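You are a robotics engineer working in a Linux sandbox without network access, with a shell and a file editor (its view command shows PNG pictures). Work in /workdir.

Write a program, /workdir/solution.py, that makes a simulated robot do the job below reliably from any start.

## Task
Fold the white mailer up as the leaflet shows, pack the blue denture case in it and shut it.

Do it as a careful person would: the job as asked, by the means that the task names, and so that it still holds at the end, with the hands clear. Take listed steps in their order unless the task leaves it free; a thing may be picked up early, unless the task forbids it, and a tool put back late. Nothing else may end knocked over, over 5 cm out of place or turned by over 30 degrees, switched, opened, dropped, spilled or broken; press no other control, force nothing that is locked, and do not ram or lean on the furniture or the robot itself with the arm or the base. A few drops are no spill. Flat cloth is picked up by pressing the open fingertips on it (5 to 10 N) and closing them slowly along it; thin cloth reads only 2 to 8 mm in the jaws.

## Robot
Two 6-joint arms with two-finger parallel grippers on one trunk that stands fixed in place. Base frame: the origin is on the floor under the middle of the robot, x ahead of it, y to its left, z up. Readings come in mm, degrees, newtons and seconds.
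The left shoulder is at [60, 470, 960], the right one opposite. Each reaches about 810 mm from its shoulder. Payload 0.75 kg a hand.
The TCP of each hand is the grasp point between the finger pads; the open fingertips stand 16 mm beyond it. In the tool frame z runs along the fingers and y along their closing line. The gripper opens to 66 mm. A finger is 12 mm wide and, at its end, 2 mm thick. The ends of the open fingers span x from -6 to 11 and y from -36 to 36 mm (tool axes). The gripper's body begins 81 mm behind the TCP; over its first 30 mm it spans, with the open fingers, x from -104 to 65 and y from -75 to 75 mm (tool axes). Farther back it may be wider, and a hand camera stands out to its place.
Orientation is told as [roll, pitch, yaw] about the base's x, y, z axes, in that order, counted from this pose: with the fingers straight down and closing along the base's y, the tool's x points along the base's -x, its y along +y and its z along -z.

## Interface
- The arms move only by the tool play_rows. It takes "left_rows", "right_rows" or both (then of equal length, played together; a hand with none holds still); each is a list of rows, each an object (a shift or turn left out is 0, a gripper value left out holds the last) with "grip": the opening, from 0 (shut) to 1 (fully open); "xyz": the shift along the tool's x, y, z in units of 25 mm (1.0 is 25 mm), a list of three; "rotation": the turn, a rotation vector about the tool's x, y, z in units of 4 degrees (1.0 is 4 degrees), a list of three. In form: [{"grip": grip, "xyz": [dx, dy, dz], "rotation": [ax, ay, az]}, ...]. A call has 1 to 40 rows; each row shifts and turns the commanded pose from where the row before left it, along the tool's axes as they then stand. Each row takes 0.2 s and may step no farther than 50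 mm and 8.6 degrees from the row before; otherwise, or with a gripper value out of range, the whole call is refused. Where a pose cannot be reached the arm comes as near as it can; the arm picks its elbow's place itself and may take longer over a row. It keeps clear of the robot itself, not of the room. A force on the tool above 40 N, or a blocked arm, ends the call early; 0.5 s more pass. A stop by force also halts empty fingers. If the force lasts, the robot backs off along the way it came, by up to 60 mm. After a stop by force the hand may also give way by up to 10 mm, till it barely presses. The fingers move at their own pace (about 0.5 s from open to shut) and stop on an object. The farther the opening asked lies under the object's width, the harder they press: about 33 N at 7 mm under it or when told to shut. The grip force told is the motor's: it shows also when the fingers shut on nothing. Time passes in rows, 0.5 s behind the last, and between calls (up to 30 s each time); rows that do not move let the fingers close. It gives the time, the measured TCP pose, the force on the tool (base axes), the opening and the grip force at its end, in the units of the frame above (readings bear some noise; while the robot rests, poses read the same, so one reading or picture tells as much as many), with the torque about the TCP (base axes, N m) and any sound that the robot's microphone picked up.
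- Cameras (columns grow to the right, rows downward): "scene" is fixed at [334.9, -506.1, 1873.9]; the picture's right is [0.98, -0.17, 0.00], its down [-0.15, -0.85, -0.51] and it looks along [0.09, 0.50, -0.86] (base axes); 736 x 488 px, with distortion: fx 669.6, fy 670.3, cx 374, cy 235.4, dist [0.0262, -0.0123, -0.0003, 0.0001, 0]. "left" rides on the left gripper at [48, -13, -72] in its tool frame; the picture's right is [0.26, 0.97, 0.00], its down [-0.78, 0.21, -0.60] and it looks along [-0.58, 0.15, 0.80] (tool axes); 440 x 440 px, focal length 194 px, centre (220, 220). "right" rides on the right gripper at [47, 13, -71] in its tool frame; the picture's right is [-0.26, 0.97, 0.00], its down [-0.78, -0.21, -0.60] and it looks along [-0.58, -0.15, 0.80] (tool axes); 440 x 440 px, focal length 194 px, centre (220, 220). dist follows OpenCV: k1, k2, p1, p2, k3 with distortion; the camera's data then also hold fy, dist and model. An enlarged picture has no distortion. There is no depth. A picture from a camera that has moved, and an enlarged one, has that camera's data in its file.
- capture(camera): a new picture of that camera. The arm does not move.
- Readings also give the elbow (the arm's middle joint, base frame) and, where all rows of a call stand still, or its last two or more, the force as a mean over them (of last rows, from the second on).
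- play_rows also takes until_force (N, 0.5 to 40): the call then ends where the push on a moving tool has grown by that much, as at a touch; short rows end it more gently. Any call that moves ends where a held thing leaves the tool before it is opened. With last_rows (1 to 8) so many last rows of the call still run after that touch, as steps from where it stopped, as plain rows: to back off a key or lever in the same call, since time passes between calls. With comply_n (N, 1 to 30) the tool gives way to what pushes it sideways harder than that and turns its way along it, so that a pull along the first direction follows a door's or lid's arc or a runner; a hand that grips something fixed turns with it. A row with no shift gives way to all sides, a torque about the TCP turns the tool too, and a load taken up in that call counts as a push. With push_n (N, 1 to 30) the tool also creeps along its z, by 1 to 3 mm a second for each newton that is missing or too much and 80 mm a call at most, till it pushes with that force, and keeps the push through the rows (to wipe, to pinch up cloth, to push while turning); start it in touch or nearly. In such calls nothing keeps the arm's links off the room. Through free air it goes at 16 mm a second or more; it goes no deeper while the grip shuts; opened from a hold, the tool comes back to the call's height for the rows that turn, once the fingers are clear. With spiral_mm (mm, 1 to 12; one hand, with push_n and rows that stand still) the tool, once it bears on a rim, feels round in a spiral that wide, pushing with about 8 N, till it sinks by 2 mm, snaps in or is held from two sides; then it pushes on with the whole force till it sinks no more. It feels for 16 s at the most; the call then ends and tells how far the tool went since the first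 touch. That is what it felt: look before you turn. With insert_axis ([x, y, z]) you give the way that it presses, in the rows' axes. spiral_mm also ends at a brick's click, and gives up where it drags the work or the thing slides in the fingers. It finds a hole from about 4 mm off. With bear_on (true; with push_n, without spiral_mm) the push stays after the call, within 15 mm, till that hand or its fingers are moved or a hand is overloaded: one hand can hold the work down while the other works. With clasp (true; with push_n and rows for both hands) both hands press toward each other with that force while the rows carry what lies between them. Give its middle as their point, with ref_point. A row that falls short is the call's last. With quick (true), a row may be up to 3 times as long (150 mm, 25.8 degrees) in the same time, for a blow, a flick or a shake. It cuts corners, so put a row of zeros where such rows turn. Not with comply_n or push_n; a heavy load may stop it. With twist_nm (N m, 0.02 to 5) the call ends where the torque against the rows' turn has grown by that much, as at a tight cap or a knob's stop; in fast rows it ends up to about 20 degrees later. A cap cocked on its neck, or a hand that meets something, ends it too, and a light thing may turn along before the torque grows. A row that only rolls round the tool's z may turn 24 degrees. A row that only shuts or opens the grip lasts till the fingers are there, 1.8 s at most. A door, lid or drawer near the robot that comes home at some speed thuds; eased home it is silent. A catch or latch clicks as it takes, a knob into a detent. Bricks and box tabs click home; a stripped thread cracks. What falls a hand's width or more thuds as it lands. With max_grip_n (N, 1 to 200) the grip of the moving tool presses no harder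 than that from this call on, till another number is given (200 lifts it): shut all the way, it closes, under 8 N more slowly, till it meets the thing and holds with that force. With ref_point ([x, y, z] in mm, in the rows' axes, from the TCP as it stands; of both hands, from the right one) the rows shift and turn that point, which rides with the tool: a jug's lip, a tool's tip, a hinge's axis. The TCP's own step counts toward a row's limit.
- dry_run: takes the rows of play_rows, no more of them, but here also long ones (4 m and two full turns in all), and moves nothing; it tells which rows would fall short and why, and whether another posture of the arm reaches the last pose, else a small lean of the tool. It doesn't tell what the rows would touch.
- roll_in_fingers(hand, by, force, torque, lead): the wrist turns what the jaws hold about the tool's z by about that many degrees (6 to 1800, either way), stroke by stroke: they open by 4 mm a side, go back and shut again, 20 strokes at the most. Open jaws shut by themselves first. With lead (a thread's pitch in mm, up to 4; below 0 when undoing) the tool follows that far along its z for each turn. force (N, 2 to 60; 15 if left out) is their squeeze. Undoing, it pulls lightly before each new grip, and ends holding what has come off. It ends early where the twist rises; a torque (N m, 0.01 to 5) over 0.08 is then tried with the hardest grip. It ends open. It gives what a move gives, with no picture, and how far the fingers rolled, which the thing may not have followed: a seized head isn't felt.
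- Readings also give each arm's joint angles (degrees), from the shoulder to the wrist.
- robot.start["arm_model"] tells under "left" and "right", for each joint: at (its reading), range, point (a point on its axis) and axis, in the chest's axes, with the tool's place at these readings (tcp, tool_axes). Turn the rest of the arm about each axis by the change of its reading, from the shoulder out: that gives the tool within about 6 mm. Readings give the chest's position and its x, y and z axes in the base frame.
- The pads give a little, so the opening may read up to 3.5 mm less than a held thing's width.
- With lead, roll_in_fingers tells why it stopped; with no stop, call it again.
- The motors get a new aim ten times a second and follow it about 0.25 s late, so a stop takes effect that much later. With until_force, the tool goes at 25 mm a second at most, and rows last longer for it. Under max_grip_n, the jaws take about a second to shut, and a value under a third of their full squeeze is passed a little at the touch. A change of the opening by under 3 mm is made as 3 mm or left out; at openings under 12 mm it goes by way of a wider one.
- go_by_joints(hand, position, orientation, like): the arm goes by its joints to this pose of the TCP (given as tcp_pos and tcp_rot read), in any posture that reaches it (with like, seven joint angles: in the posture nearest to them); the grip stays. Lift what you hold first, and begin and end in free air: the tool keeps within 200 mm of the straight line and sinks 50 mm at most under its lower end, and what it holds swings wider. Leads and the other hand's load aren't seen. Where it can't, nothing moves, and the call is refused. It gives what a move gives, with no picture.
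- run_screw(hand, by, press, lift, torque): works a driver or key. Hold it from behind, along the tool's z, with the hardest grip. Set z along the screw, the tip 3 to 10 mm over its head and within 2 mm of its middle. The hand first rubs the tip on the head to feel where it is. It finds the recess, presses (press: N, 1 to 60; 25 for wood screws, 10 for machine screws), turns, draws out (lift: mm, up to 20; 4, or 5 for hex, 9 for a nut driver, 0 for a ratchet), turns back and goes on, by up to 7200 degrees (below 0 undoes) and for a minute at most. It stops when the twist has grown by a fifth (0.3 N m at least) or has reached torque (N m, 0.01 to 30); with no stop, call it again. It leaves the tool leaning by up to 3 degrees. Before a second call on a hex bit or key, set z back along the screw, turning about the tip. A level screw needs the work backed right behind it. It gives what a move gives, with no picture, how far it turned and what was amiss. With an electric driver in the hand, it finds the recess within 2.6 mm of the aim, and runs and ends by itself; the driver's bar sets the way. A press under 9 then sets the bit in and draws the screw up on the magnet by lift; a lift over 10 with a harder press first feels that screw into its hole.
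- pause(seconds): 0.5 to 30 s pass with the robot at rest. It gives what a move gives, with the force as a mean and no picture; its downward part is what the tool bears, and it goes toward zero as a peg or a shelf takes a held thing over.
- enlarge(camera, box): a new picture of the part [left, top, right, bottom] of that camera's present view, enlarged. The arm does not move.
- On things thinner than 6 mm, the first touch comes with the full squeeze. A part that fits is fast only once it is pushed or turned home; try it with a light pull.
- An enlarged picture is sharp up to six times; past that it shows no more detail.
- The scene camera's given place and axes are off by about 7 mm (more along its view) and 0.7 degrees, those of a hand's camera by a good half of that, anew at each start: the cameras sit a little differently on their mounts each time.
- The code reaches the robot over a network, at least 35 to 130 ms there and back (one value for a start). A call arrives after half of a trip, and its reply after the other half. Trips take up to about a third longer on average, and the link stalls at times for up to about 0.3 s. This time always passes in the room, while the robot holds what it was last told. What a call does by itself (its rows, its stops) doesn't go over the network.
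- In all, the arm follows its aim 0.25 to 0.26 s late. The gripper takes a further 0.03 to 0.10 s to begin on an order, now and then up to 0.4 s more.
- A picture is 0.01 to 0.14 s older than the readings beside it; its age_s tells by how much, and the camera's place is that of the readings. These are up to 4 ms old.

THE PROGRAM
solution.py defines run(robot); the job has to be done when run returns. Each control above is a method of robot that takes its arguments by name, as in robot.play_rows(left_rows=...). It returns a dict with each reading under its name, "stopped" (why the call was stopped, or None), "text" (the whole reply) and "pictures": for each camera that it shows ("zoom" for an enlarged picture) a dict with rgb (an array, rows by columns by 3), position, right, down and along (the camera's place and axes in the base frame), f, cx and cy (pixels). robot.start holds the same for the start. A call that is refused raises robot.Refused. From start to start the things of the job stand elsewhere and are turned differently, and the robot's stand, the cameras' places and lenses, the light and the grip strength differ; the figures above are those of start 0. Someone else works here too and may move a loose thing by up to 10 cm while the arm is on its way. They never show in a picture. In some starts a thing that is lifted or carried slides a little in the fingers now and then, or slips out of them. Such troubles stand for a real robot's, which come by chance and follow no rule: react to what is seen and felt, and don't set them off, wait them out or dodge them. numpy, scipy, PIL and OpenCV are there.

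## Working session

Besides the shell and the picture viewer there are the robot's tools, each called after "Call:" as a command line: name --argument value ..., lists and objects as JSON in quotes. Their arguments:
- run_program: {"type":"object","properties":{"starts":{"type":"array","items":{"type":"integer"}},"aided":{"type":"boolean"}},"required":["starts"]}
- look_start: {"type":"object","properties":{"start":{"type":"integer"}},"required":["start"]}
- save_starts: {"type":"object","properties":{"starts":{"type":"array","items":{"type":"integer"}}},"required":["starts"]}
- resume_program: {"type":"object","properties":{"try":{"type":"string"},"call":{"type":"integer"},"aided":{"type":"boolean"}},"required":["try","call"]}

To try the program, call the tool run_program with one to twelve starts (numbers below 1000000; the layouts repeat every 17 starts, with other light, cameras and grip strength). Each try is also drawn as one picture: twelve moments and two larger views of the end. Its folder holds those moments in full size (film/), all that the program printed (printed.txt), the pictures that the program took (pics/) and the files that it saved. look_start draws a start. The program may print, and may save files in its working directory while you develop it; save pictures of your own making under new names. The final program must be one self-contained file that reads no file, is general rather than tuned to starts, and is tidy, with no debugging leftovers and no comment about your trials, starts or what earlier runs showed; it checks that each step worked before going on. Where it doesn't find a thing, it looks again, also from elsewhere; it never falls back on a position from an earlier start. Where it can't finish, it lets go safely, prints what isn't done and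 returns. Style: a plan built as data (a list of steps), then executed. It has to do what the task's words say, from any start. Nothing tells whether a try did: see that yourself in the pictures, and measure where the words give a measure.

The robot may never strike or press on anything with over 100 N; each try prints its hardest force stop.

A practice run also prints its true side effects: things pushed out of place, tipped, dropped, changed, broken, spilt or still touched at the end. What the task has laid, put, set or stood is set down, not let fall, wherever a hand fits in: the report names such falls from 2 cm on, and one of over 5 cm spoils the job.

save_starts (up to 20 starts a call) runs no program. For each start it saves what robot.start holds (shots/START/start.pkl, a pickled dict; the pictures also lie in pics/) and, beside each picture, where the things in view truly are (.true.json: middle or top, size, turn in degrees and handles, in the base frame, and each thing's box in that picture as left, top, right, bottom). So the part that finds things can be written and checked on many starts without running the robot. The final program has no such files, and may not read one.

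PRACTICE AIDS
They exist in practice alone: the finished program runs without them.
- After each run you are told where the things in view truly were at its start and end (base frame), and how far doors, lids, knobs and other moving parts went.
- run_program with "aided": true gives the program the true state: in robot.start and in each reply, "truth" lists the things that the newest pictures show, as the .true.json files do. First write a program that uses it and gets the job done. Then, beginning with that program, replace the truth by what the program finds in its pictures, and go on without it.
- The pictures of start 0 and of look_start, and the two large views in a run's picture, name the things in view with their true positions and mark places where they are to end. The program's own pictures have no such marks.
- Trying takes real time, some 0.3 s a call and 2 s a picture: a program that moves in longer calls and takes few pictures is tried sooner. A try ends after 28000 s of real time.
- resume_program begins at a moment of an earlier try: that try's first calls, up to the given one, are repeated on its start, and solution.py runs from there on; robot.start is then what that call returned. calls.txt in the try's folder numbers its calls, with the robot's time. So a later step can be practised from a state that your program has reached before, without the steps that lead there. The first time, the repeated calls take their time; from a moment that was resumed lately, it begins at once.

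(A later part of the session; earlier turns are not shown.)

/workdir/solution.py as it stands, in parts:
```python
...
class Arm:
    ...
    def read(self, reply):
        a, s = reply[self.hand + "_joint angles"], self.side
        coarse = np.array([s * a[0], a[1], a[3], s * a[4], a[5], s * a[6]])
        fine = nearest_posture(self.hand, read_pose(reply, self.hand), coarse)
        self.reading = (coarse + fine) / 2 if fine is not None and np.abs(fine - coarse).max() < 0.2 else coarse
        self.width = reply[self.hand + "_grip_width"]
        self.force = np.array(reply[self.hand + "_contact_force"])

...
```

```bash
cd /workdir && cat src/h_steps.py
```

```text
# ---------------------------------------------------------------- sliding things into place

def dragging(tools, force):
    """Way points that press down and lean against the friction of what is slid along."""
    return [Way(b, force * (0.3 * unit(b[:3, 3] - a[:3, 3] + 1e-6) - UP), pace=99.0) for a, b in zip(tools, tools[1:])]


def slide_blank(bench, goal):
    """One stroke of both hands toward a goal."""
    start = bench.box
    end, hands = bench.room.blank_stroke(start, bench.room.blank_route(start, goal)[1])
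    poses = between(start, end, int(max(1, np.max(np.divide(gap(start, end), (10, 3))))))
    tools = {hand: [touching(place(at, (*spot, CARD)), axes) for at in poses] for hand, (spot, axes) in hands.items()}
    for hand in HANDS:
        bench.press(hand, tools[hand][0], 6)
    bench.confirm(14)
    bench.rig.follow_together({hand: dragging(tools[hand], 6) for hand in HANDS}, 3, 3)
    bench.box = end
    for hand in HANDS:
        bench.unpress(hand)


def confirm_case(bench, hand):
    case = bench.case
    if not bench.see_case(bench.eyes.hand_view(hand)):
        raise Failure("the case is not where it was")
    turned = wrap(2 * (bearing(bench.case[:, 0]) - bearing(case[:, 0]))) / 2
    bench.case = level(*bench.case[:3, 3], bearing(case[:, 0]) + turned)
    if gap(case, bench.case)[0] > 10 or abs(turned) > 12:
        raise Failure("the case has been moved")


def drag_case(bench, hand, first, last, opening):
    bench.press(hand, first, 8, opening, lambda: confirm_case(bench, hand))
    if bench.rig.arms[hand].miss()[2] > 8:
        raise Failure("the fingers have missed the case")
    tools = between(first, last, int(max(2, np.max(np.divide(gap(first, last), (8, 4))))))
    bench.rig.follow(hand, dragging(tools, 8), 3)
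    bench.unpress(hand)


def sliding_to(bench, goal, tall, wanted):
    """The action that steers the case to a pose, if a hand has the wanted room for it."""
    least, tools, hand = bench.room.case_stroke(bench.case, goal, tall)
    return partial(drag_case, bench, hand, tools[0], tools[-1], 38.0) if least > wanted else None


def pulling(bench, free, tall):
    """The action that draws the case nearer, where it lies too far off to be steered."""
    pull = bench.room.case_pull(bench.case, free, tall)
    return pull and partial(drag_case, bench, *pull, 14.0)


def clear_case(bench):
    goal, tall = bench.room.case_parking(bench.case, bench.box), box_points(bench.box, bench.angles)
    action = None if goal is None else sliding_to(bench, goal, tall, -5)
    action = action or pulling(bench, bench.room.free_round(bench.box), tall)
    if not action:
        raise Failure("there is no way to a free place for the case")
    action()


# ---------------------------------------------------------------- the front and back walls

def spare_room(bench, hand, tools):
    """The least room that an arm has in some poses."""
    postures = [easy_posture(hand, tool) for tool in tools]
    if any(q is None for q in postures) or np.abs(np.diff(postures, axis=0)).max() > 90:
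        return -99.0
    return min(room(hand, q, bench.box[2, 3]) for q in postures)


FRONT_FOLDS = {  # by the folding hand: its lower finger, its first and last attitude, and the attitude of the other hand
    "right": (-1, (128, 53, 100), (127, 53, 104), (-40, 34, 0)),
    "left": (1, (92, 53, -88), (92, 53, -88), (-105, 37, 0)),
}


def fold_front(bench):
    """The wall overhangs the bench's edge: one finger comes up under it and bends it well past upright."""
    hand = "right" if bench.box[0, 0] > 0 else "left"
    finger, low, high, holding = FRONT_FOLDS[hand]

    def arc(*keys):
        return bench.arc("front", (35, -90), ["front"], keys, finger)

    bench.press(OTHER[hand], bench.resting((-26, 14, CARD), holding), 20)
    first = max(0.0, bench.angles["front"] - 3)
    ways = arc(Key((first,), low, 36), Key((first + 15,), low, 36, 3), Key((140,), high, 36, 4))
    bench.approach(hand, ways[0].tool, [(30, -40, 90), (20, -35, -3), (0, 0, -6)], 36, fingertip(finger, 36))
    bench.expect({"front": 80})
    bench.rig.follow(hand, ways, 3, 4)
    bench.wait(14)
    bench.rig.move(hand, *arc(Key((140,), high, 36), Key((78,), high, 36)))
    bench.withdraw(hand, [(5, -20, 8), (20, -30, 80)])
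    bench.unpress(OTHER[hand])


def raise_back(bench):
    """The blank is tipped by its front wall, so that a finger gets under the lid and lifts it."""
    bench.grip("right", bench.on_front_wall(24, bench.angles["front"], -5, 1))
    bench.look()
    spot, low, high = (-56, 152), (-24, 60, -92), (-42, 60, -30)
    ways = bench.arc("lid", spot, ["back"], [Key((7,), low, 60), Key((15,), low, 60, 0.5), Key((86,), high, 60, 1.5)], 1)
    under, out = bench.at((*spot, 5), attitude(*low), fingertip(1, 60)), -turn_z(low[0])[:, 0]
    stops = [bench.shifted(under, offset) for offset in (100 * out + (0, 0, 70), 75 * out + (0, 0, 3))]
    tips = [bench.tipped((-1, 0, 0), np.array([0.0, 251.0, 0.0]), degrees) for degrees in (0, 5, 10, 15)]
    bench.carry("right", tips[1:], 0.6)
    bench.travel("left", stops[0], 60, fingertip(1, 60))
    bench.busy.add("left")
    bench.rig.move("left", Way(stops[1]))
    bench.rig.settle("left")
    bench.rig.move("left", Way(under, pace=12.0))
    bench.carry("right", tips[2::-1], 0.6)
    bench.ungrip("right", rest=False)
    bench.press("right", bench.resting((45, -2, CARD), (120, 23, 120)), 20)
    bench.expect({"back": 47})
    bench.bent.add("lid")
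    bench.rig.follow("left", ways, 3, 4)
    bench.wait(10)
    bench.rig.move("left", *bench.arc("lid", spot, ["back"], [Key((86,), high, 60), Key((40,), part_way(low, high, 0.4), 60)], 1))
    away = bench.backward(bench.rig.arms["left"].aimed)
    bench.withdraw("left", [75 * away, 90 * away + (0, 0, 40)])
    bench.unpress("right")


def fold_back(bench):
    bench.press("right", bench.resting((165, 20, CARD), (128, 38, 0)), 22)
    spot, low, high = (-48, 158), (-41, 67, -14), (-43, 45, -18)
    first = min(bench.angles["back"] - 3, 55)
    ways = bench.arc("lid", spot, ["back"], [Key((first,), low), Key((60,), low, 0, 1.5), Key((145,), high, 0, 2)])
    away = bench.backward(ways[0].tool)
    bench.approach("left", ways[0].tool, [110 * away + (-20, 0, 60), 90 * away + (0, 8, -6), (0, 8, -6)], 0)
    bench.expect({"back": 81})
    bench.rig.follow("left", ways, 3, 4)
    bench.wait(14)
    bench.rig.move("left", *bench.arc("lid", spot, ["back"], [Key((145,), high), Key((76,), part_way(low, high, 0.2))]))
    bench.withdraw("left", [(-20, 15, 0), (-110, 30, 70)])
    bench.unpress("right")


def front_hold(bench, hand):
    side = SIDE[hand]
    return bench.on_front_wall(30 * side, bench.angles["front"], -15 * side, side)


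def carry_to(bench, goal):
    """One hand draws the mailer by its front wall to a place, or as far toward it as it can."""
    def spare(hand, end):
        tool = inverse(bench.box) @ front_hold(bench, hand)
        return min(12.0, spare_room(bench, hand, [at @ tool for at in (raised(bench.box, 80), *between(bench.box, end, 4))]))

    ends = [blend(bench.box, goal, share) for share in (1.0, 0.7, 0.4)]
    end = next((end for end in ends if max(spare(hand, end) for hand in HANDS) > 4), goal)
    hand = max(("right", "left"), key=lambda hand: spare(hand, end))
    bench.grip(hand, front_hold(bench, hand))
    bench.look()
    bench.carry(hand, [raised(at, 1.5) for at in between(bench.box, end, 5)] + [end])
    bench.ungrip(hand)


# ---------------------------------------------------------------- the ears and the side walls

EARS = {  # the spot pushed, three attitudes on the way, and the offsets for coming and for going
    "back": ((111, 76), ((195, 45, 28), (180, 50, 40), (172, 56, 55)), ((60, 15, 90), (30, 8, 15), (0, 4, 0)), (70, -10, 90)),
    "front": ((109, -80), ((172, 40, 180), (180, 40, 180), (186, 40, 180)), ((30, -15, 70), (0, -4, 0)), (40, -10, 70)),
}


def fold_ear(bench, hand, wall):
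    ear = f"{hand} {wall} ear"
    spot, attitudes, coming, going = EARS[wall]
    spot, (a, b, c) = sided(spot, hand), (sided_attitude(angles, hand) for angles in attitudes)
    ways = bench.arc(ear, spot, [ear], [Key((-4,), a), Key((12,), a, 0, 1), Key((85,), b, 0, 1.5), Key((152,), c, 0, 2)])
    bench.approach(hand, ways[0].tool, [sided(offset, hand) for offset in coming], 0)
    bench.expect({ear: 90, "back": bench.angles["back"]})
    bench.rig.follow(hand, ways, 2, 4)
    bench.wait(8)
    bench.rig.move(hand, *bench.arc(ear, spot, [ear], [Key((152,), c), Key((85,), b), Key((76,), b)]))
    bench.withdraw(hand, [sided((20, 0, 15), hand), sided(going, hand)])


def fold_ears(bench, hand):
    bench.grip(OTHER[hand], front_hold(bench, OTHER[hand]))
    bench.bear(OTHER[hand], 10)
    for wall in EARS:
        if not ear_in(bench, hand, wall):
            bench.look()
            fold_ear(bench, hand, wall)
    bench.ungrip(OTHER[hand])


def ear_in(bench, hand, wall):
    return bench.angles[f"{hand} {wall} ear"] > 72


def nudge_back(bench, hand):
    """The back wall has crept outward; pushed upright again, it brings its ears down to the floor."""
    angles = sided_attitude((220, 50, 60), hand)
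    ways = bench.arc(hand + " wing", sided((92, 142), hand), ["back"], [Key((58,), angles), Key((93,), angles, 0, 0.5)])
    bench.approach(hand, ways[0].tool, [sided((60, -10, 50), hand), sided((30, 0, 15), hand), (0, 0, 0)], 0)
    bench.rig.move(hand, *ways)
    bench.expect({"back": 82})
    bench.withdraw(hand, [(0, 20, 0), sided((50, 15, 20), hand)], rest=False)


ROLLING = ((182, 46, 13), (187, 36, -59), (147, 24, -118), (137, 22, -138), (121, 18, -149), (100, 15, -170))


def rolling_ways(bench, hand):
    """One finger raises the side wall and rolls it over the ears, while the other opens to straddle it."""
    a, b, c, d, e, f = (sided_attitude(angles, hand) for angles in ROLLING)
    keys = [Key((17, 6, 6), a, 0, 0.3), Key((88, 10, 8), b, 0, 0.7, -10), Key((90, 20, 10), part_way(b, c, 0.4), 0, 1.4, -14),
            Key((90, 55, 12), c, 66, 2.0, -16), Key((90, 92, 14), d, 66, 3.0, -16), Key((90, 90, 26), d, 66, 1.5, -6),
            Key((90, 90, 45), e, 62, 1.5, -2), Key((90, 90, 72), f, 38, 1.5, 2), Key((90, 88, 77), f, 36, 1.5, 10)]
    creases = side_creases(hand)
    return bench.arc(creases[2], sided((171, -5), hand), creases, keys, -SIDE[hand])


def gathering_ways(bench, hand):
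    """For a rolled wall that has sprung out: one finger pushes it upright, and the other comes down on its inner part."""
    wide, e, f = (sided_attitude(angles, hand) for angles in ((146, 32, -122), *ROLLING[4:]))
    outer = hand + " outer"
    keys = [Key((bench.angles[outer] - 9,), wide, 66, 0, 10), Key((90,), wide, 66, 1.5, 6), Key((90,), part_way(wide, e, 0.5), 50, 1),
            Key((90,), e, 46, 0.5, -8), Key((90,), f, 36, 0, -23)]
    return bench.arc(outer, sided((114, -5), hand), [outer], keys, SIDE[hand])


def get_under_side(bench, hand):
    """The mailer is tipped by its front wall, so that a finger gets under the flat side wall."""
    side, holder = SIDE[hand], OTHER[hand]
    first = rolling_ways(bench, hand)[0].tool
    stops = [bench.shifted(first, sided(offset, hand)) for offset in ((60, 5, 50), (45, 5, -2), (-3, 0, -2))]
    tips = [bench.tipped((-0.7, -side, 0), sided((-FLOOR_X, FLOOR_Y, 0), hand), degrees) for degrees in (0, 5, 10, 16)]
    bench.carry(holder, tips[1:])
    bench.travel(hand, stops[0], 0, fingertip(-side, 0))
    bench.busy.add(hand)
    bench.rig.move(hand, Way(stops[1]), Way(stops[2], pace=15.0))
    bench.rig.settle(hand)
    bench.carry(holder, tips[2::-1])
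    bench.bear(holder, 15)
    if bench.angles[hand + " outer"] < 15:
        bench.angles.update(zip(side_creases(hand), (15, 7, 6)))
    bench.look()


def pinch_side(bench, hand):
    """The fingers that straddle the rolled wall pinch it upright, which leads its tab over the floor to the slot.
    Then they rock inward, so that the inner finger draws the tab down into it."""
    rig, arm, side = bench.rig, bench.rig.arms[hand], SIDE[hand]
    tool = inverse(bench.box) @ arm.aimed

    def pinch(lean, height):
        return bench.at((74.5 * side, place(tool, TIP)[1], height), turn((0, -side, 0), lean) @ tool[:3, :3])

    for height in (14, 10):
        rig.move(hand, Way(pinch(-3, height), opening=36), Way(pinch(-3, height), opening=0), *[Way(pinch(-3, height))] * 4)
        if arm.width < 12.5:
            break
    for lean in (-3, 1, 5, 8, 10):
        if not has_clicked(bench, hand):
            rig.move(hand, *[Way(pinch(lean, height), -13 * UP)] * 2)
    last = arm.aimed
    rig.move(hand, *[Way(last, -4 * UP)] * 2, Way(last, -4 * UP, opening=30), Way(last), Way(pinch(0, height + 3)))
    bench.withdraw(hand, [70 * bench.backward(tool)])


def has_clicked(bench, hand):
    return bench.rig.clicks > bench.clicks_before[hand]


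def roll_side(bench, hand):
    holder, bench.clicks_before[hand] = OTHER[hand], bench.rig.clicks
    bench.pressed.discard(hand)
    if bench.angles["back"] < 80:
        bench.bear(holder, 10)
        nudge_back(bench, hand)
        bench.bear(holder, 0)
    if bench.angles[hand + " top"] + bench.angles[hand + " inner"] < 60:
        get_under_side(bench, hand)
        ways = rolling_ways(bench, hand)
    else:
        bench.bear(holder, 15)
        bench.look()
        ways = gathering_ways(bench, hand)
        away = bench.backward(ways[0].tool)
        bench.approach(hand, ways[0].tool, [90 * away, 5 * away], 66, fingertip(SIDE[hand], 66))
    bench.expect({**dict(zip(side_creases(hand), LOCKED)), "back": 89})
    bench.rig.follow(hand, ways, 3, 3)
    pinch_side(bench, hand)
    bench.look()


def fold_side(bench, hand):
    side, holder = SIDE[hand], OTHER[hand]
    bench.grip(holder, bench.on_front_wall(-40 * side, bench.angles["front"], 21 * side, -side, 35))
    bench.angles["front"] = 89
    bench.rig.move(holder, Way(bench.on_front_wall(-40 * side, 89, 21 * side, -side, 35)))
    if not is_locked(bench.angles, hand):
        roll_side(bench, hand)
    if is_locked(bench.angles, hand):
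        press_top(bench, hand)
        leave_top(bench, hand)
    bench.ungrip(holder)


def press_top(bench, hand):
    """Lay the shut fingers across a side wall's top and press on it, harder and harder until its tab has clicked home."""
    rig, side, axes = bench.rig, SIDE[hand], attitude(*sided_attitude((172, 50, 0), hand))
    edges = (finger_edges(0, 0, np.arange(0, 40, 0.5)) - TIP) @ axes.T + (62 * side, -16, 0)
    top = bench.at((62 * side, -16, 56.3 - edges[np.abs(side * edges[:, 0] - 75) < 5, 2].min()), axes)
    bench.approach(hand, top, [sided((20, 0, 50), hand), (0, 0, 8)], 0)
    push = bench.box[:3, :3] @ (-0.2 * side, 0, -1)
    extra = rig.lean(hand, top, 17 * push)
    for force in (21, 25, 29):
        if not has_clicked(bench, hand):
            rig.move(hand, *[Way(top, force * push + extra)] * 3)
    bench.pressed.add(hand)


def leave_top(bench, hand):
    bench.withdraw(hand, [(0, 0, 0), (0, 0, 10), sided((30, 0, 50), hand)])
< truncated lines 325-339 >
    bench.look()
    start = bench.angles["lid"], bench.angles["tuck"]
    bench.grip("right", on_tuck(bench, *start).tool, 40, 30)
    bench.expect({"tuck": 66})
    bench.angles["lid"] = -10
    bench.rig.follow("right", [on_tuck(bench, *part_way(start, (-29, 120), t)) for t in np.linspace(0, 1, 15)], 3, 4)
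    bench.wait(8)
    bench.rig.move("right", *(on_tuck(bench, *part_way((-29, 120), (-14, 68), t)) for t in np.linspace(0, 1, 7)))
    bench.ungrip("right", 30, 60)
    leave_top(bench, "left")


def grip_on_case(lean, height, roll=180):
    """The tool's pose in the case's frame, with the fingers on its long sides and their tips at a height."""
    axes = attitude(90, lean, roll)
    return pose(axes, height * UP - axes @ TIP)


CASE_GRIP = grip_on_case(25, 13)
CASE_MIDDLE = np.array([0.0, 3.5])
INTO_BOX = ((105, -17, 69), (0, -17, 67), (0, -6, 60), (0, -2, 33), (0, 3, CARD))


def can_carry(bench, cases, grip, tall):
    """Whether the right hand can take the case through some poses in one smooth move, clear of the mailer."""
    poses = [at for a, b in zip(cases, cases[1:]) for at in between(a, b, 4)]
    postures = [easy_posture("right", at @ grip) for at in poses]
    if any(q is None for q in postures) or np.abs(np.diff(postures, axis=0)).max() > 60:
        return False
    return all(room("right", q, bench.room.height + 20) > 2 and hand_gap(at @ grip, tall) > 10
               and (np.abs(place(inverse(at), tall) - (0, 0, 14)) > (34, 45, 20)).any(1).all() for q, at in zip(postures, poses))


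def way_to_box(bench, case, tall):
    """Poses by which the case is carried round the lid to the box's right wall; None if it cannot be taken as it lies."""
    x, y, height = INTO_BOX[0]
    corner = bench.box @ level(np.clip(place(inverse(bench.box), case[:3, 3])[0] - 10, x, 170), 5, height, 0)
    for flip in (0, 180):
        start = slid(case, (0, 0, flip))
        cases = [start, raised(start, height), corner, bench.box @ level(x, y, height, 0)]
        if can_carry(bench, cases, CASE_GRIP, tall):
            return cases
    return None


def lifting_to(bench, goal, tall):
    """The action that lifts the case over to another pose on the bench, if there is a grip for it."""
    cases = [raised(bench.case, 80), bench.case, goal, raised(goal, 80)]
    grips = (level(0, 0, 0, flip) @ grip_on_case(lean, 13, roll) for lean in (20, 8, 35) for roll in (0, 180) for flip in (0, 180))
    return next((partial(lift_case, bench, goal, grip) for grip in grips if can_carry(bench, cases, grip, tall)), None)


def packing_places(bench, free):
    """The nearest poses on the bench from which the case can surely be packed."""
    room_, case, tall = bench.room, bench.case, box_points(bench.box, bench.angles)
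    turns = [wrap(2 * (bearing(bench.box[:, 0]) - bearing(case[:, 0]) + off)) / 2 for off in (8, -4, -16)]
    places = room_.case_places(case, room_.free_round(bench.box, ["floor", "back"]), turns)
    options = [(at, spare, room_.crowding(free, [case, at], CASE_RING, 10)) for at, spare in places if spare > 8 and in_reach(at, 50)]
    places = sorted(((np.dot(gap(case, at), (1.0, 0.5)) + 4 * max(0.0, 20 - spare) + 3 * max(0.0, 48 - room_.inset(at[:3, 3]))
                      + 6 * crowding, at) for at, spare, crowding in options if crowding < 35), key=lambda option: option[0])
    errors = ((0, 0, 0), (5, 5, 5), (-5, -5, -5), (5, -5, 5), (-5, 5, -5))
    return list(islice((at for _, at in places if all(way_to_box(bench, slid(at, error), tall) for error in errors)), 40))[::3]


def steering(bench, places, tall):
    """The action that lifts or slides the case to one of some places, turned as it should lie there or nearly so."""
    case = bench.case
    for share in (1.0, 0.5, 0.0):
        goals = [pose(blend(case, at, share)[:3, :3], at[:3, 3]) for at in places]
        goals = [goal for goal in goals if share == 1 or gap(case, goal)[0] > 45 or gap(case, goal)[1] > 15]
        for means, goal in product((lifting_to, partial(sliding_to, wanted=2)), goals):
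            action = means(bench, goal, tall)
            if action:
                return action
    return None


def fetch_case(bench):
    """Brings the case toward where it can be packed from; if need be, the mailer first makes way for the hand."""
    free = bench.room.free_round(bench.box, ["floor"])
    ways = partial(steering, bench, packing_places(bench, free)), partial(pulling, bench, free)
    for way, shift in product(ways, (0, 50, 100, 150)):
        aside = slid(bench.box, (-shift, 0, 0))
        action = way(box_points(aside, bench.angles))
        if action:
            if shift:
                carry_to(bench, aside)
                bench.look()
            return action()
    raise Failure("the case is out of reach")


def holds_case(bench, hand):
    arm = bench.rig.arms[hand]
    return arm.opening == 0 and abs(arm.width - CASE_WIDTH) < 4


def check_hold(bench):
    if not holds_case(bench, "right"):
        raise Failure("the case is not in the fingers")


def take_case(bench, grip):
    """The right hand looks at the case from above and grips it; gives the tool's pose."""
    bench.travel("right", raised(bench.case @ grip, 80), 66)
    confirm_case(bench, "right")
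    rig, pick = bench.rig, bench.case @ grip
    bench.busy.add("right")
    rig.move("right", Way(raised(pick, 30)))
    rig.settle("right")
    confirm_case(bench, "right")
    rig.move("right", Way(pick, pace=10.0))
    rig.move("right", Way(pick, opening=0), *[Way(pick)] * 5, max_grip_n=15)
    check_hold(bench)
    bench.taken_from = pick
    return pick


def set_case_down(bench, tool):
    check_hold(bench)
    bench.rig.settle("right")
    bench.rig.move("right", Way(raised(tool, 1), pace=8.0), Way(tool))
    if bench.rig.arms["right"].miss()[2] < -16 and tool is not bench.taken_from:
        raise Failure("the case has come down on something")
    bench.taken_from = None
    bench.rig.move("right", Way(tool, opening=66), Way(tool), Way(tool), max_grip_n=200)


def into_box(bench):
    return [bench.box @ level(*spot, 0) @ CASE_GRIP for spot in INTO_BOX]


def put_case_back(bench):
    tool, pick = bench.rig.arms["right"].aimed, bench.taken_from
    out = [at for at in into_box(bench)[::-1] if at[2, 3] > tool[2, 3] - 3 and bench.in_box(tool)]
    out = out or [raised(tool, max(0.0, pick[2, 3] + 70 - tool[2, 3]))]
    bench.rig.move("right", *(Way(at) for at in (*out, raised(pick, 70), raised(pick, 25))))
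    set_case_down(bench, pick)


def lift_case(bench, goal, grip):
    pick = take_case(bench, grip)
    bench.rig.move("right", Way(raised(pick, 24), pace=12.0), Way(raised(goal @ grip, 24)))
    set_case_down(bench, goal @ grip)
    bench.withdraw("right", [(0, 0, 80)])


def pack_case(bench):
    cases = way_to_box(bench, bench.case, box_points(bench.box, bench.angles))
    if cases is None:
        return fetch_case(bench)
    pick = take_case(bench, inverse(bench.case) @ cases[0] @ CASE_GRIP)
    bench.rig.move("right", Way(raised(pick, INTO_BOX[0][2]), pace=15.0), Way(cases[2] @ CASE_GRIP))
    bench.look()
    *above, put = into_box(bench)
    bench.rig.settle("right")
    bench.rig.move("right", *(Way(tool) for tool in above))
    set_case_down(bench, put)
    bench.withdraw("right", [(0, -12, 45), (0, -60, 70)])


def on_case(bench, hand, opening=30, turned=0.0):
    """Two fingertips come down over the packed case; gives the pose in which they touch its top."""
    middle = place(inverse(bench.box) @ bench.case, CASE_HEIGHT * UP)
    top = bench.resting(middle + (0, 2, 0), np.add(sided_attitude((102, 27, 180), hand), (turned, 0, 0)), opening)
    bench.approach(hand, top, [sided((50, -75, 65), hand), sided((10, -30, 50), hand), (0, 0, 8)], opening)
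    return top


def leave_case(bench, hand):
    bench.withdraw(hand, [(0, 0, 0), (0, 0, 10), sided((10, -30, 40), hand), sided((50, -75, 55), hand)])


def centre_case(bench, spot, askew):
    """The left fingertips drag the case to the middle of the box, and square to it."""
    turned = np.clip(-askew, -24, 24)
    top = on_case(bench, "left", 42, 8 - turned / 2)
    goal = bench.box @ level(*CASE_MIDDLE, 0, turned) @ level(*-spot, 0, 0) @ inverse(bench.box) @ top
    bench.rig.lean("left", top, -8 * UP)
    bench.rig.follow("left", dragging(between(top, goal, 6), 8))
    leave_case(bench, "left")


def turning_grip(bench, angle, spot, rise=0.0, tilt=None):
    """The left hand's pose round the case when that is turned so far from lying across the box.
    The farther it is turned, the more the hand has to tilt away from the lid."""
    tilt = 7 * np.sin(np.radians(angle)) ** 6 if tilt is None else tilt
    case = pose(turn((1, 0, 0), tilt) @ turn_z(angle), (*spot, CARD + 26 * np.sin(np.radians(tilt)) + rise))
    return bench.box @ case @ grip_on_case(12, 18)


def leave_box(bench, angle, spot):
    """The left fingers let go of the case, and shut above it so as not to wedge between the walls."""
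    def at(dy, rise, tilt):
        return turning_grip(bench, angle, np.add(spot, (0, dy)), rise, tilt)

    rig, down, up = bench.rig, bench.rig.arms["left"].aimed, at(-4.5, 14, 9)
    rig.move("left", Way(down, opening=63), Way(down), Way(down), max_grip_n=200)
    rig.move("left", Way(at(-1, 7, 8), pace=5.0), Way(up, pace=5.0), Way(up), Way(up, opening=0), Way(up), Way(at(-11.5, 10, 20)))
    if rig.arms["left"].width > 2:
        raise Failure("the left fingers have caught on something")
    bench.withdraw("left", [(0, -27, 20), (-20, -70, 55)])


def turn_case(bench):
    """The case goes in across the box, for want of room. Here it is turned to lie along it, clear of the tuck."""
    rig, case = bench.rig, inverse(bench.box) @ bench.case
    spot, angle = case[:2, 3], wrap(2 * bearing(case[:, 0])) / 2
    if not -33 < angle < 50 or abs(spot[0]) > 16:
        return centre_case(bench, spot, angle if -50 < angle < 50 else angle - 90 * np.sign(angle))
    bench.approach("left", turning_grip(bench, angle, spot - (0, 2), 20, 13), [(-20, -55, 52), (0, -13, 19), (0, 0, 0)], 0)
    over, take = turning_grip(bench, angle, spot, 14, 4), turning_grip(bench, angle, spot)
    rig.move("left", Way(over, pace=8.0), Way(over, opening=66), Way(over), Way(over))
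    rig.settle("left")
    rig.move("left", Way(take, pace=8.0))
    rig.move("left", Way(take, opening=0), *[Way(take)] * 5, max_grip_n=15)
    if holds_case(bench, "left"):
        rig.follow("left", [Way(turning_grip(bench, angle + share * (96 - angle), part_way(spot, (7, 9), min(1, 2 * share)), 2))
                            for share in np.linspace(0, 1, 13)], 4, 1)
        angle, spot = 96, (7, 8.5)
        rig.move("left", *[Way(turning_grip(bench, angle, spot, -0.5))] * 2)
    leave_box(bench, angle, spot)


def fold_wing(bench, hand):
    """The push begins low on the wing, or the lid would give way first and jam the wing on the side wall."""
    bench.rig.lean(OTHER[hand], on_case(bench, OTHER[hand]), -20 * UP)
    bench.look()
    wing, spot = hand + " wing", sided((101, 152), hand)
    a, b, c = (sided_attitude(angles, hand) for angles in ((185, 50, 47), (172, 50, 21), (163, 52, 35)))
    keys = [Key((bench.angles[wing] - 7, bench.angles["lid"]), a, 0, 0, -13), Key((42, -2), part_way(a, b, 0.4), 0, 2, -12),
            Key((90, -6), b, 0, 2), Key((146, -18), c, 0, 1.5)]
    ways = bench.arc(wing, spot, [wing, "lid"], keys, sliding=(0, 1))
    bench.approach(hand, ways[0].tool, [sided((70, 10, 40), hand), sided((40, 8, 15), hand), (0, 5, 0)], 0)
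    bench.expect({wing: 86, "lid": -7})
    bench.rig.follow(hand, ways)
    bench.wait(8)
    bench.rig.move(hand, *bench.arc(wing, spot, [wing, "lid"], [Key((146, -18), c), Key((90, -14), b), Key((76, -14), b)]))
    bench.withdraw(hand, [sided((20, 0, 15), hand), sided((70, -10, 50), hand)])
    leave_case(bench, OTHER[hand])


# ---------------------------------------------------------------- shutting the lid

def cupping(lean):
    """The left hand's attitude over the lid: swayed to the left, and leaning toward the back."""
    axes = turn((1, 0, 0), lean) @ attitude(0, 20, 0)
    heading, tilt = bearing(axes[:, 2]), np.degrees(np.arccos(-axes[2, 2]))
    return heading, tilt, bearing((attitude(heading, tilt, 0).T @ axes)[:, 0])


def cup(bench, x, key):
    """The front fingertip lies on the tuck and the rear one just off the lid; gives the way point and the lean."""
    (lid, tuck), (radius, clear) = key.angles, key.attitude
    frame = bench.frame("lid", lid=lid)
    front = place(bench.frame("tuck", lid=lid, tuck=tuck), (x, TUCK_Y + radius, 0))
    across = -clear - place(inverse(frame), front)[2]
    chord = across * frame[:3, 2] - np.sqrt(max(key.opening ** 2 - across ** 2, 0)) * frame[:3, 1]
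    lean = max(4, np.degrees(np.arctan2(chord[2], chord[1]))) if lid > 5 else 5
    tool = bench.at(front + (0, 0, 2), attitude(*cupping(lean)), fingertip(-1, key.opening))
    return Way(tool, -key.force * bench.box[:3, :3] @ frame[:3, 1], 12.0, key.opening), lean


def hold_side(bench):
    axes = attitude(180, 37, 180)
    ends = (finger_edges(0, 30, np.zeros(1)) - TIP) @ axes.T
    top = bench.at((80, -22, 55) - ends[ends[:, 2] < ends[:, 2].min() + 0.01].mean(0), axes)
    bench.approach("right", top, [(50, -10, 40), (0, 0, 8)], 30)
    bench.rig.lean("right", top, bench.box[:3, :3] @ (-4, 0, -15))


CUPPING = (((0, 76), (30, 5)), ((12, 110), (30, 5)), ((30, 117), (30, 4)), ((45, 119), (30, 2)), ((62, 118), (29, 1)),
           ((69, 112), (25, 0)), ((77, 100), (17, -1)))


def shut_lid(bench):
    """The open fingers cup the tuck and lead it in behind the front wall; then one presses the lid down."""
    hold_side(bench)
    bench.look()
    rig, x, lid, tuck = bench.rig, -12, bench.angles["lid"], bench.angles["tuck"]
    stages = [(angles, spots) for angles, spots in CUPPING if angles[0] > lid + 4] or CUPPING[-1:]
    keys = [Key((lid, tuck - 8), stages[0][1], 36)] + [Key(angles, spots, 36, 2) for angles, spots in stages]
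    ways, leans = zip(*(cup(bench, x, key) for key in between_keys(keys)))
    bench.approach("left", ways[0].tool, [(0, -30, 30), (0, 0, 5)], 36, fingertip(-1, 36))
    bench.expect({"lid": 90, "tuck": 90})
    rig.follow("left", ways)
    spot = x, place(inverse(bench.box @ bench.frame("lid", lid=77)) @ ways[-1].tool, fingertip(1, 36))[1]
    rig.arms["left"].point = fingertip(1, 66)
    keys = [Key((angle,), cupping(leans[-1] - less), opening, 2)
            for angle, less, opening in ((78, 0, 36), (78, 3, 46), (78, 6, 56), (79, 8, 66))] + [Key((91,), cupping(6), 66, 4)]
    ways = [bench.touch("lid", spot, {"lid": key.angles[0]}, key, 1) for key in between_keys(keys, 4)]
    rig.follow("left", ways, 2, 8)
    for force in (10, 18):
        rig.move("left", *[Way(ways[-1].tool, -force * UP)] * 3)
    bench.withdraw("left", [(0, 0, 0), (0, 0, 8), (0, 0, 38), (0, -30, 118)])
    bench.withdraw("right", [(0, 0, 0), (3, 0, 10), (50, -10, 40)])
```

```bash
cd /workdir && cat src/c_arm.py | sed -n 1,140p; grep -n "pressed" src/*.py
```

```text
# ---------------------------------------------------------------- moving the arms

SAG = np.array([0.0, 0.15, 0.15, 1.0, 0.6, 0.0])  # degrees per N m of the arm's own weight
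STIFFNESS = np.radians([43.0, 265.0, 227.0, 10.0, 37.0, 10.0])  # N m per degree
STICTION = np.array([0.21, 0.15, 0.3, 0.13, 0.1, 0.28])  # degrees
STICTION_PER_LOAD = np.array([0.0, 0.068, 0.0, 0.0, 0.0, 0.0])
ROW_MM, ROW_DEGREES, MOST_ROWS = 48.0, 8.3, 40
NO_PUSH, NO_AID = np.zeros(3), np.zeros(6)


class Failure(Exception):
    """A step could not be done."""


class Slip(Failure):
    """Something has left the fingers."""


@dataclass
class Way:
    """A pose on a hand's way, the force that its fingertip is to exert there and the pace of getting there."""
    tool: np.ndarray
    push: np.ndarray = field(default_factory=lambda: NO_PUSH)
    pace: float = 25.0
    opening: float = None
    aid: np.ndarray = field(default_factory=lambda: NO_AID)


class Arm:
    """One arm: its readings, its commanded pose, and how its soft joints lag behind their command."""

    def __init__(self, hand, reply):
        self.hand = hand
        self.side = -1 if hand == "left" else 1
        self.offsets = np.zeros(6)
        self.read(reply)
        self.goal = self.joints
        self.command = forward(hand, self.reading)
        self.trim = np.zeros(6)
        self.sense = np.zeros(6)
        self.load = NO_AID
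        self.point = TIP
        self.opening = 66.0
        self.home = np.array([25.0 * self.side, -22.0, 112.0, 0.0, 75.0, 0.0])

    def read(self, reply):
        a, s = reply[self.hand + "_joint angles"], self.side
        coarse = np.array([s * a[0], a[1], a[3], s * a[4], a[5], s * a[6]])
        fine = nearest_posture(self.hand, read_pose(reply, self.hand), coarse)
        self.reading = (coarse + fine) / 2 if fine is not None and np.abs(fine - coarse).max() < 0.2 else coarse
        self.width = reply[self.hand + "_grip_width"]
        self.force = np.array(reply[self.hand + "_contact_force"])

    @property
    def joints(self):
        return self.reading + self.offsets

    @property
    def tool(self):
        return forward(self.hand, self.joints)

    @property
    def aimed(self):
        return forward(self.hand, self.goal)

    def correct(self, offsets):
        """Take up a better knowledge of how the joints stand against their readings."""
        self.goal, self.offsets = self.goal + offsets - self.offsets, offsets

    def restart(self, moving):
        """After a stop the command is the measured pose; an arm that was moving goes on from there."""
        self.command = forward(self.hand, self.reading)
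        if moving:
            self.goal, self.load, self.trim = self.joints, NO_AID, np.zeros(6)

    def told_joints(self, q):
        s = self.side
        return [float(v) for v in (s * q[0], q[1], 0.0, q[2], s * q[3], q[4], s * q[5])]

    def order(self, q, load=NO_AID):
        """The joint command under which the arm rests at q, with its joints wound up by a load."""
        weight = gravity_torques(self.hand, q)
        lag = SAG * weight - self.sense * (STICTION + STICTION_PER_LOAD * np.abs(weight))
        return np.clip(q - self.offsets - lag + load, JOINT_LOW + 0.3, JOINT_HIGH - 0.3)

    def levers(self, q):
        """How the working point moves with each joint, in metres for a radian."""
        tool, points, axes = chain(self.hand, q)
        return np.cross(axes, place(tool, self.point) - points) / 1000.0

    def stiffness(self):
        """Newtons for each millimetre that the working point is pushed aside."""
        levers = self.levers(self.goal)
        return np.linalg.inv(1000.0 * levers.T @ (levers * np.radians(1.0) / STIFFNESS[:, None]))

    def miss(self):
        return place(self.aimed, self.point) - place(self.tool, self.point)

    def trace(self, ways):
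        """Joint postures, loads and openings along a way, one for each row."""
        out, q, tool, load = [], self.goal, self.aimed, self.load
        for way in ways:
            far, turned = gap(tool, way.tool)
            count = int(max(1, np.ceil(far / way.pace - 0.01), np.ceil(turned / 6.0)))
            for k in range(1, count + 1):
                q = nearest_posture(self.hand, within_reach(self.hand, blend(tool, way.tool, k / count), self.point), q)
                if q is None or (q < JOINT_LOW).any() or (q > JOINT_HIGH).any():
                    raise Failure(f"the {self.hand} arm cannot follow its way")
                wanted = self.levers(q) @ way.push / STIFFNESS + way.aid
                out.append((q, load + (wanted - load) * k / count, way.opening))
            tool, load = way.tool, wanted
        return out

    def sweep(self, q, opening=None, lift=0.0):
        """A trace straight through joint space, raised where the fingers would dip, and arched by some lift."""
        start, end = self.aimed, forward(self.hand, q)
        far, turned = gap(start, end)
        self.trim = np.zeros(6)
        count = int(max(1, np.ceil((far + 2 * lift) / 36.0), np.ceil(turned / 7.0), np.ceil(np.abs(q - self.goal).max() / 7.0)))
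        out = []
        for share in np.arange(1, count + 1) / count:
            between = self.goal + (q - self.goal) * share
            tip = place(forward(self.hand, between), TIP)
            dip = (1 - share) * place(start, TIP)[2] + share * place(end, TIP)[2] - tip[2]
            rise = max(dip, 0.0) + lift * max(np.sin(np.pi * share), 0.0) ** 0.7
            between[1] -= np.degrees(rise / np.linalg.norm((tip - SHOULDER[self.hand])[:2]))
            out.append((between, NO_AID, opening))
        return out

    def rows(self, trace):
        """Rows that take the arm along a trace; the arm's state is moved on to its end."""
        rows = []
        for q, load, opening in trace:
            self.sense = np.where(np.abs(q - self.goal) > 0.04, np.sign(q - self.goal), self.sense)
            self.goal, self.load = q, load
            start, end = self.command, forward(self.hand, self.order(q, load))
            end = pose(from_rotation_vector(self.trim[3:]) @ end[:3, :3], end[:3, 3] + self.trim[:3])
            far, turned = gap(start, end)
src/g_job.py:59:        self.pressed, self.clicks_before = set(), dict.fromkeys(HANDS, 0)
src/h_steps.py:276:    bench.pressed.discard(hand)
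src/h_steps.py:320:    bench.pressed.add(hand)
src/i_plan.py:113:    return is_locked(bench.angles, hand) and hand in bench.pressed
```

```bash
cd /workdir && cat src/g_job.py; cat dev/ed.py; cat mk.sh
```

```text
# ---------------------------------------------------------------- handling the mailer

SIDE = {"left": -1, "right": 1}
OTHER = {"left": "right", "right": "left"}


def sided(vector, hand):
    """A point or offset that is given for the mailer's right side, on either side."""
    return np.array([SIDE[hand] * vector[0], *vector[1:]], float)


def sided_attitude(angles, hand):
    heading, lean, roll = angles
    return (heading, lean, roll) if hand == "right" else (180 - heading, lean, -roll)


def part_way(a, b, share):
    return tuple(np.add(a, share * np.subtract(b, a)))


def raised(tool, height):
    return pose(tool[:3, :3], tool[:3, 3] + height * UP)


@dataclass
class Key:
    """A moment of a fold: the creases' angles, the tool's attitude, opening and push, and how far its tip has slid."""
    angles: tuple
    attitude: tuple
    opening: float = 0.0
    force: float = 0.0
    slide: float = 0.0


def between_keys(keys, step=9.0):
    out = [keys[0]]
    for a, b in zip(keys, keys[1:]):
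        count = int(np.ceil(max(1, np.abs(np.subtract(b.angles, a.angles)).sum() / step, abs(b.slide - a.slide) / 5,
                                abs(b.opening - a.opening) / 22)))
        for share in np.arange(1, count + 1) / count:
            out.append(Key(*(np.add(u, np.subtract(v, u) * share) for u, v in zip(vars(a).values(), vars(b).values()))))
    return out


class Bench:
    """The arms at work, with what is known of the mailer's place, its creases and the case."""

    def __init__(self, robot):
        self.rig = Rig(robot)
        self.eyes = Eyes(self.rig)
        self.troubles = (Failure, robot.Refused)
        self.room = self.box = self.case = None
        self.angles = dict.fromkeys(CREASES, 0.0)
        self.bent, self.unsure = set(), []
        self.seen_at = self.case_seen_at = None
        self.busy, self.taken_from = set(), None
        self.pressed, self.clicks_before = set(), dict.fromkeys(HANDS, 0)

    def attempt(self, action, *arguments, **options):
        """Whether an action runs through."""
        try:
            action(*arguments, **options)
        except self.troubles:
            return False
        return True

    # -------- looking

    def expect(self, angles):
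        """Notes where some creases are about to go; the next look seeks them over their whole range."""
        self.angles = {**self.angles, **angles}
        self.bent.update(angles)
        self.unsure += [name for name in angles if name not in self.unsure and not name.endswith(("top", "inner"))]

    def look(self, near=None):
        """Measures the mailer's place and its creases anew, unless the arms have rested since the last look.
        At another place than its last one, more of it has to show."""
        if self.seen_at != self.rig.calls:
            guess = self.box if near is None else near
            guess = level(*guess[:2, 3], self.eyes.lies[-1][2, 3], bearing(guess[:, 0]))
            box, angles, shown = self.eyes.track(guess, self.angles, self.unsure)
            if shown < (0.25 if near is None else 0.36):
                raise Failure("the mailer is not to be seen")
            self.box, self.angles = box, {name: angles[name] if name in self.bent else 0.0 for name in CREASES}
            self.unsure, self.seen_at = [], self.rig.calls

    def lookouts(self):
        """Pictures of the bench: from the scene camera, and then from the hands' cameras here and there."""
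        yield self.eyes.overview()
        for hand, swing in (("right", 35), ("right", 12), ("right", 58), ("left", -35), ("left", -12)):
            self.sweep(hand, np.array([swing, 5.0, 85.0, 0.0, 85.0, 0.0]), 66)
            view = self.eyes.hand_view(hand)
            self.rest(hand)
            yield view

    def confirm(self, within=4.5):
        """The mailer must still be where the hands take it to be."""
        box = self.box
        self.look()
        far, turned = gap(box, self.box)
        if far > within or turned > within / 1.5:
            raise Failure("the mailer has been moved")
        self.box = box

    def in_box(self, case):
        return (np.abs(place(inverse(self.box), case[:3, 3])[:2]) < (FLOOR_X, FLOOR_Y)).all()

    def see_case(self, view):
        """Measures the case's place in a picture; false if it is not plainly in view."""
        def hidden(points):
            return hidden_by_panels(frames_of(self.box, self.angles), points, view.frame[:3, 3])[1:].any(0)

        case, miss = find_case(view, self.box[2, 3], hidden)
        if case is not None and self.in_box(case):
            case, miss = find_case(view, self.box[2, 3] + CARD, hidden, 1.8)
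        if miss < 3.5:
            self.case, self.case_seen_at = case, self.rig.calls
        return miss < 3.5

    # -------- poses

    def at(self, point, axes, tip=TIP):
        """The tool pose that puts a fingertip at a point; point and axes are in the mailer frame."""
        return self.box @ pose(axes, np.asarray(point, float) - axes @ tip)

    def resting(self, point, angles, opening=0.0):
        return self.box @ touching(np.array(point, float), attitude(*angles), opening)

    def shifted(self, tool, offset):
        return pose(tool[:3, :3], tool[:3, 3] + self.box[:3, :3] @ offset)

    def backward(self, tool):
        return -self.box[:3, :3].T @ tool[:3, 2]

    def frame(self, panel, **angles):
        return panel_frames({**self.angles, **angles})[panel]

    def touch(self, panel, spot, angles, key, finger):
        """The way point at which a finger just touches a panel's outer face, with its tip over a spot of it."""
        frame = self.frame(panel, **angles)
        axes, tip = attitude(*key.attitude), fingertip(finger, key.opening)
        flat = (finger_edges(finger, key.opening) - tip) @ axes.T @ frame[:3, :3] + (*spot, 0.0)
        depth = flat[inside_outline(PANELS[panel][3], flat), 2].max()
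        return Way(self.at(place(frame, (*spot, -depth)), axes, tip), key.force * self.box[:3, :3] @ frame[:3, 2],
                   pace=12.0, opening=key.opening)

    def arc(self, panel, spot, creases, keys, finger=0, sliding=None):
        """Way points for bending a panel; unless told otherwise, the tip slides away from its crease."""
        sliding = np.array(sliding or PANELS[panel][2])
        return [self.touch(panel, spot + key.slide * sliding, dict(zip(creases, key.angles)), key, finger)
                for key in between_keys(keys)]

    def on_front_wall(self, x, angle, sway, roll, radius=26.0):
        """The tool pose for holding the front wall from above, swayed in the wall's plane."""
        frame = self.frame("front", front=angle)
        along = frame[:3, :3] @ (np.sin(np.radians(sway)), np.cos(np.radians(sway)), 0.0)
        return self.at(place(frame, (x, -FLOOR_Y - radius, CARD / 2)), aim(along, roll * frame[:3, 2]))

    def tipped(self, axis, pivot, degrees):
        r = turn(unit(axis), degrees)
        return self.box @ pose(r, pivot - r @ pivot)

    # -------- moves

    def wait(self, seconds):
        self.rig.take(self.rig.robot.pause(seconds=seconds))

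    def sweep(self, hand, q, opening=None):
        """Through free air to a posture, in as low an arch as keeps clear of the mailer."""
        if self.box is None:
            return self.rig.sweep(hand, q, opening)
        arm, points = self.rig.arms[hand], box_points(self.box, self.angles)
        width = max(arm.width, opening or 0.0)

        def spare(joints):
            links = arm_points(hand, joints)[1][:4, None]
            return min(hand_gap(forward(hand, joints), points, width), np.linalg.norm(links - points, axis=2).min() - ARM_RADIUS)

        wanted = min(22.0, spare(arm.goal) - 2, spare(q) - 2)
        traces = [arm.sweep(q, opening, lift) for lift in (0, 30, 60, 100, 150)]
        self.rig.play({hand: max(traces, key=lambda trace: min(wanted, *(spare(row[0]) for row in trace)))})

    def travel(self, hand, tool, opening=None, tip=TIP):
        """Through free air to a pose."""
        q = easy_posture(hand, within_reach(hand, tool, tip))
        if q is None:
            raise Failure(f"the {hand} arm cannot reach its work")
        self.rig.arms[hand].point = tip
        self.sweep(hand, q, opening)

    def approach(self, hand, tool, offsets, opening, tip=TIP, check=None):
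        """Come up to a pose by way of places beside it, and stop exactly at the last of them."""
        stops = [self.shifted(tool, offset) for offset in offsets]
        self.travel(hand, stops[0], opening, tip)
        if check or not self.busy:
            (check or self.confirm)()
        self.busy.add(hand)
        self.rig.move(hand, *(Way(stop) for stop in stops[1:]))
        if np.linalg.norm(self.rig.arms[hand].miss()) > 14:
            raise Failure(f"something is in the {hand} hand's way")
        self.rig.settle(hand)

    def withdraw(self, hand, offsets, rest=True):
        start = self.rig.arms[hand].aimed
        self.rig.move(hand, *(Way(self.shifted(start, offset), pace=20.0) for offset in offsets))
        self.busy.discard(hand)
        if rest:
            self.rest(hand)

    def rest(self, hand):
        self.sweep(hand, self.rig.arms[hand].home)

    def press(self, hand, tool, force, opening=0.0, check=None):
        """Set the fingertips down on something flat."""
        back = self.backward(tool)
        self.approach(hand, tool, [90 * back + (0, 0, 20), 8 * back], opening, check=check)
        self.rig.move(hand, Way(tool, pace=5.0), Way(tool, -force * UP))

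    def unpress(self, hand, rest=True):
        self.withdraw(hand, [(0, 0, 0), (0, 0, 5), 90 * self.backward(self.rig.arms[hand].aimed) + (0, 0, 20)], rest)

    def grip(self, hand, tool, opening=26.0, back=80.0):
        away = self.backward(tool)
        self.approach(hand, tool, [(back + 30) * away, 12 * away], opening)
        self.rig.move(hand, Way(tool, pace=8.0))
        self.rig.move(hand, Way(tool, opening=0.0), Way(tool), Way(tool))

    def ungrip(self, hand, opening=24.0, back=100.0, rest=True):
        tool = self.rig.arms[hand].aimed
        self.rig.move(hand, Way(tool), Way(tool, opening=opening), Way(tool))
        self.withdraw(hand, [back * self.backward(tool)], rest)

    def bear(self, hand, force):
        self.rig.move(hand, Way(self.rig.arms[hand].aimed, -force * UP))

    def carry(self, hand, boxes, share=1.0):
        """Take the held mailer through some poses; the hand makes only a share of their turn."""
        tool = self.rig.arms[hand].aimed
        ends = [box @ inverse(self.box) @ tool for box in boxes]
        self.rig.move(hand, *(Way(pose(blend(tool, end, share)[:3, :3], end[:3, 3]), pace=20.0) for end in ends))
        self.box = boxes[-1]
def sub(f,a,b,n=1):
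    f=f if '/' in f else __import__('glob').glob('/workdir/src/'+f+'*.py')[0]
    s=open(f).read(); assert a in s,(f,a); open(f,'w').write(s.replace(a,b) if n==0 else s.replace(a,b,n))
def cut(f,a,b,new):
    f=f if '/' in f else __import__('glob').glob('/workdir/src/'+f+'*.py')[0]
    s=open(f).read(); i=s.index(a); j=s.index(b,i+1) if b else len(s); open(f,'w').write(s[:i]+new+s[j:])
#!/bin/bash
# mk.sh "python settings" [RUN STEP]
cat src/[a-y]*.py dev/har.py > solution.py
echo "$1" >> solution.py
if [ -n "$2" ]; then python3 - "$2" "$3" <<'P'
import sys,pickle,base64,glob
d=glob.glob('runs/'+sys.argv[1]+'*')[0]; n,b=pickle.load(open(d+'/log.pkl','rb'))['snaps'][int(sys.argv[2])]
open('solution.py','a').write(f"RESUME=({sys.argv[2]},{base64.b64encode(b)!r})\n"); print('resume',d,'call',n,len(b))
P
fi
python3 -m py_compile solution.py && rm -rf __pycache__
```

```bash
cd /workdir && cat src/[a-y]*.py > solution.py && python3 -m py_compile solution.py && rm -rf __pycache__ && diff final_v2.py solution.py; wc -l solution.py; awk 'length>135' solution.py | wc -l; grep -n -i -E "open\(|truth|FAULT|pickle|imwrite|\.save\(|trial|start [0-9]|earlier run" solution.py; grep -n "print(" solution.py; python3 - <<'P'
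import ast,re
s=open('solution.py').read(); t=ast.parse(s)
names=set()
for n in ast.walk(t):
    if isinstance(n,(ast.FunctionDef,ast.ClassDef)): names.add(n.name)
for n in t.body:
    if isinstance(n,ast.Assign):
        for x in ast.walk(n):
            if isinstance(x,ast.Name) and isinstance(x.ctx,ast.Store): names.add(x.id)
    if isinstance(n,(ast.Import,ast.ImportFrom)):
        for a in n.names: names.add((a.asname or a.name).split('.')[0])
print([n for n in names if len(re.findall(r'\b'+re.escape(n)+r'\b',s))<2])
P
head -30 solution.py
```

```text
695c695
<     allowed = near is None or np.linalg.norm(chart.cells - near[:2, 3], axis=2) < 70
---
>     allowed = near is None or np.linalg.norm(chart.cells - near[:2, 3], axis=2) < 100
1187c1187
<         """Finds the blank in a hand's picture, starting from where it is expected."""
---
>         """Finds the blank in a hand's picture, starting from where it is expected, or else from where the picture suggests it."""
1189,1192c1189,1197
<         view.frame = forward(sight.hand, sight.reading + self.rig.arms[sight.hand].offsets) @ self.mounts[sight.hand]
<         view.frame = view.frame @ rough_turn(view, lie)
<         x, good, shown = fit_blank(view, lambda p: lie @ nudge_of(p), [20, 20, 20, 6, 6, 6], (12, 8, 5, 4, 3, 2, 2))
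<         sight.blank = inverse(view.frame) @ lie @ nudge_of(x) if good > max(130, 0.75 * shown) else None
---
>         frame = forward(sight.hand, sight.reading + self.rig.arms[sight.hand].offsets) @ self.mounts[sight.hand]
>         for seeking in (False, True):
>             view.frame = frame
>             guess = search_blank(view, lie[2, 3], lie) if seeking else lie
>             view.frame = frame @ rough_turn(view, guess)
>             x, good, shown = fit_blank(view, lambda p: guess @ nudge_of(p), [20, 20, 20, 6, 6, 6], (12, 8, 5, 4, 3, 2, 2))
>             if good > max(130, 0.75 * shown):
>                 sight.blank = inverse(view.frame) @ guess @ nudge_of(x)
>                 return
2559 solution.py
0
389:    push: np.ndarray = field(default_factory=lambda: NO_PUSH)
392:    aid: np.ndarray = field(default_factory=lambda: NO_AID)
1169:        chance, lens, height = np.random.default_rng(seed), self.lenses[hand], blank[2, 3]
1349:        chance, half = np.random.default_rng(0), blend(start, goal, 0.5)
2547:            print(f"{step.name}: {trouble}")
2557:            print(f"Stopped ({trouble}). Not done: " + "; ".join(rest.name for rest in PLAN[index:]) + ".")
2559:    print("The mailer is folded, packed and shut.")
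[]
"""Folds a flat mailer into a box, packs a denture case in it and shuts it.

The arms and cameras are first calibrated on the flat blank. From then on a hinged model of the mailer is fitted to the
scene camera's pictures, and every move is given in the frame of that model. The job itself is the list PLAN near the end.
Lengths are in mm, angles in degrees, forces in newtons."""

from dataclasses import dataclass, field, replace
from functools import partial
from itertools import islice, product

import cv2
import numpy as np
from scipy.optimize import least_squares
from scipy.spatial.transform import Rotation

HANDS = ("left", "right")
UP = np.array([0.0, 0.0, 1.0])


# ---------------------------------------------------------------- frames

def unit(v):
    v = np.asarray(v, float)
    return v / np.linalg.norm(v)


def limited(v, most):
    return v * min(1.0, most / (np.linalg.norm(v) + 1e-9))
```

```bash
cd /workdir && cp solution.py final_v3.py
```

```text
(no output)
```

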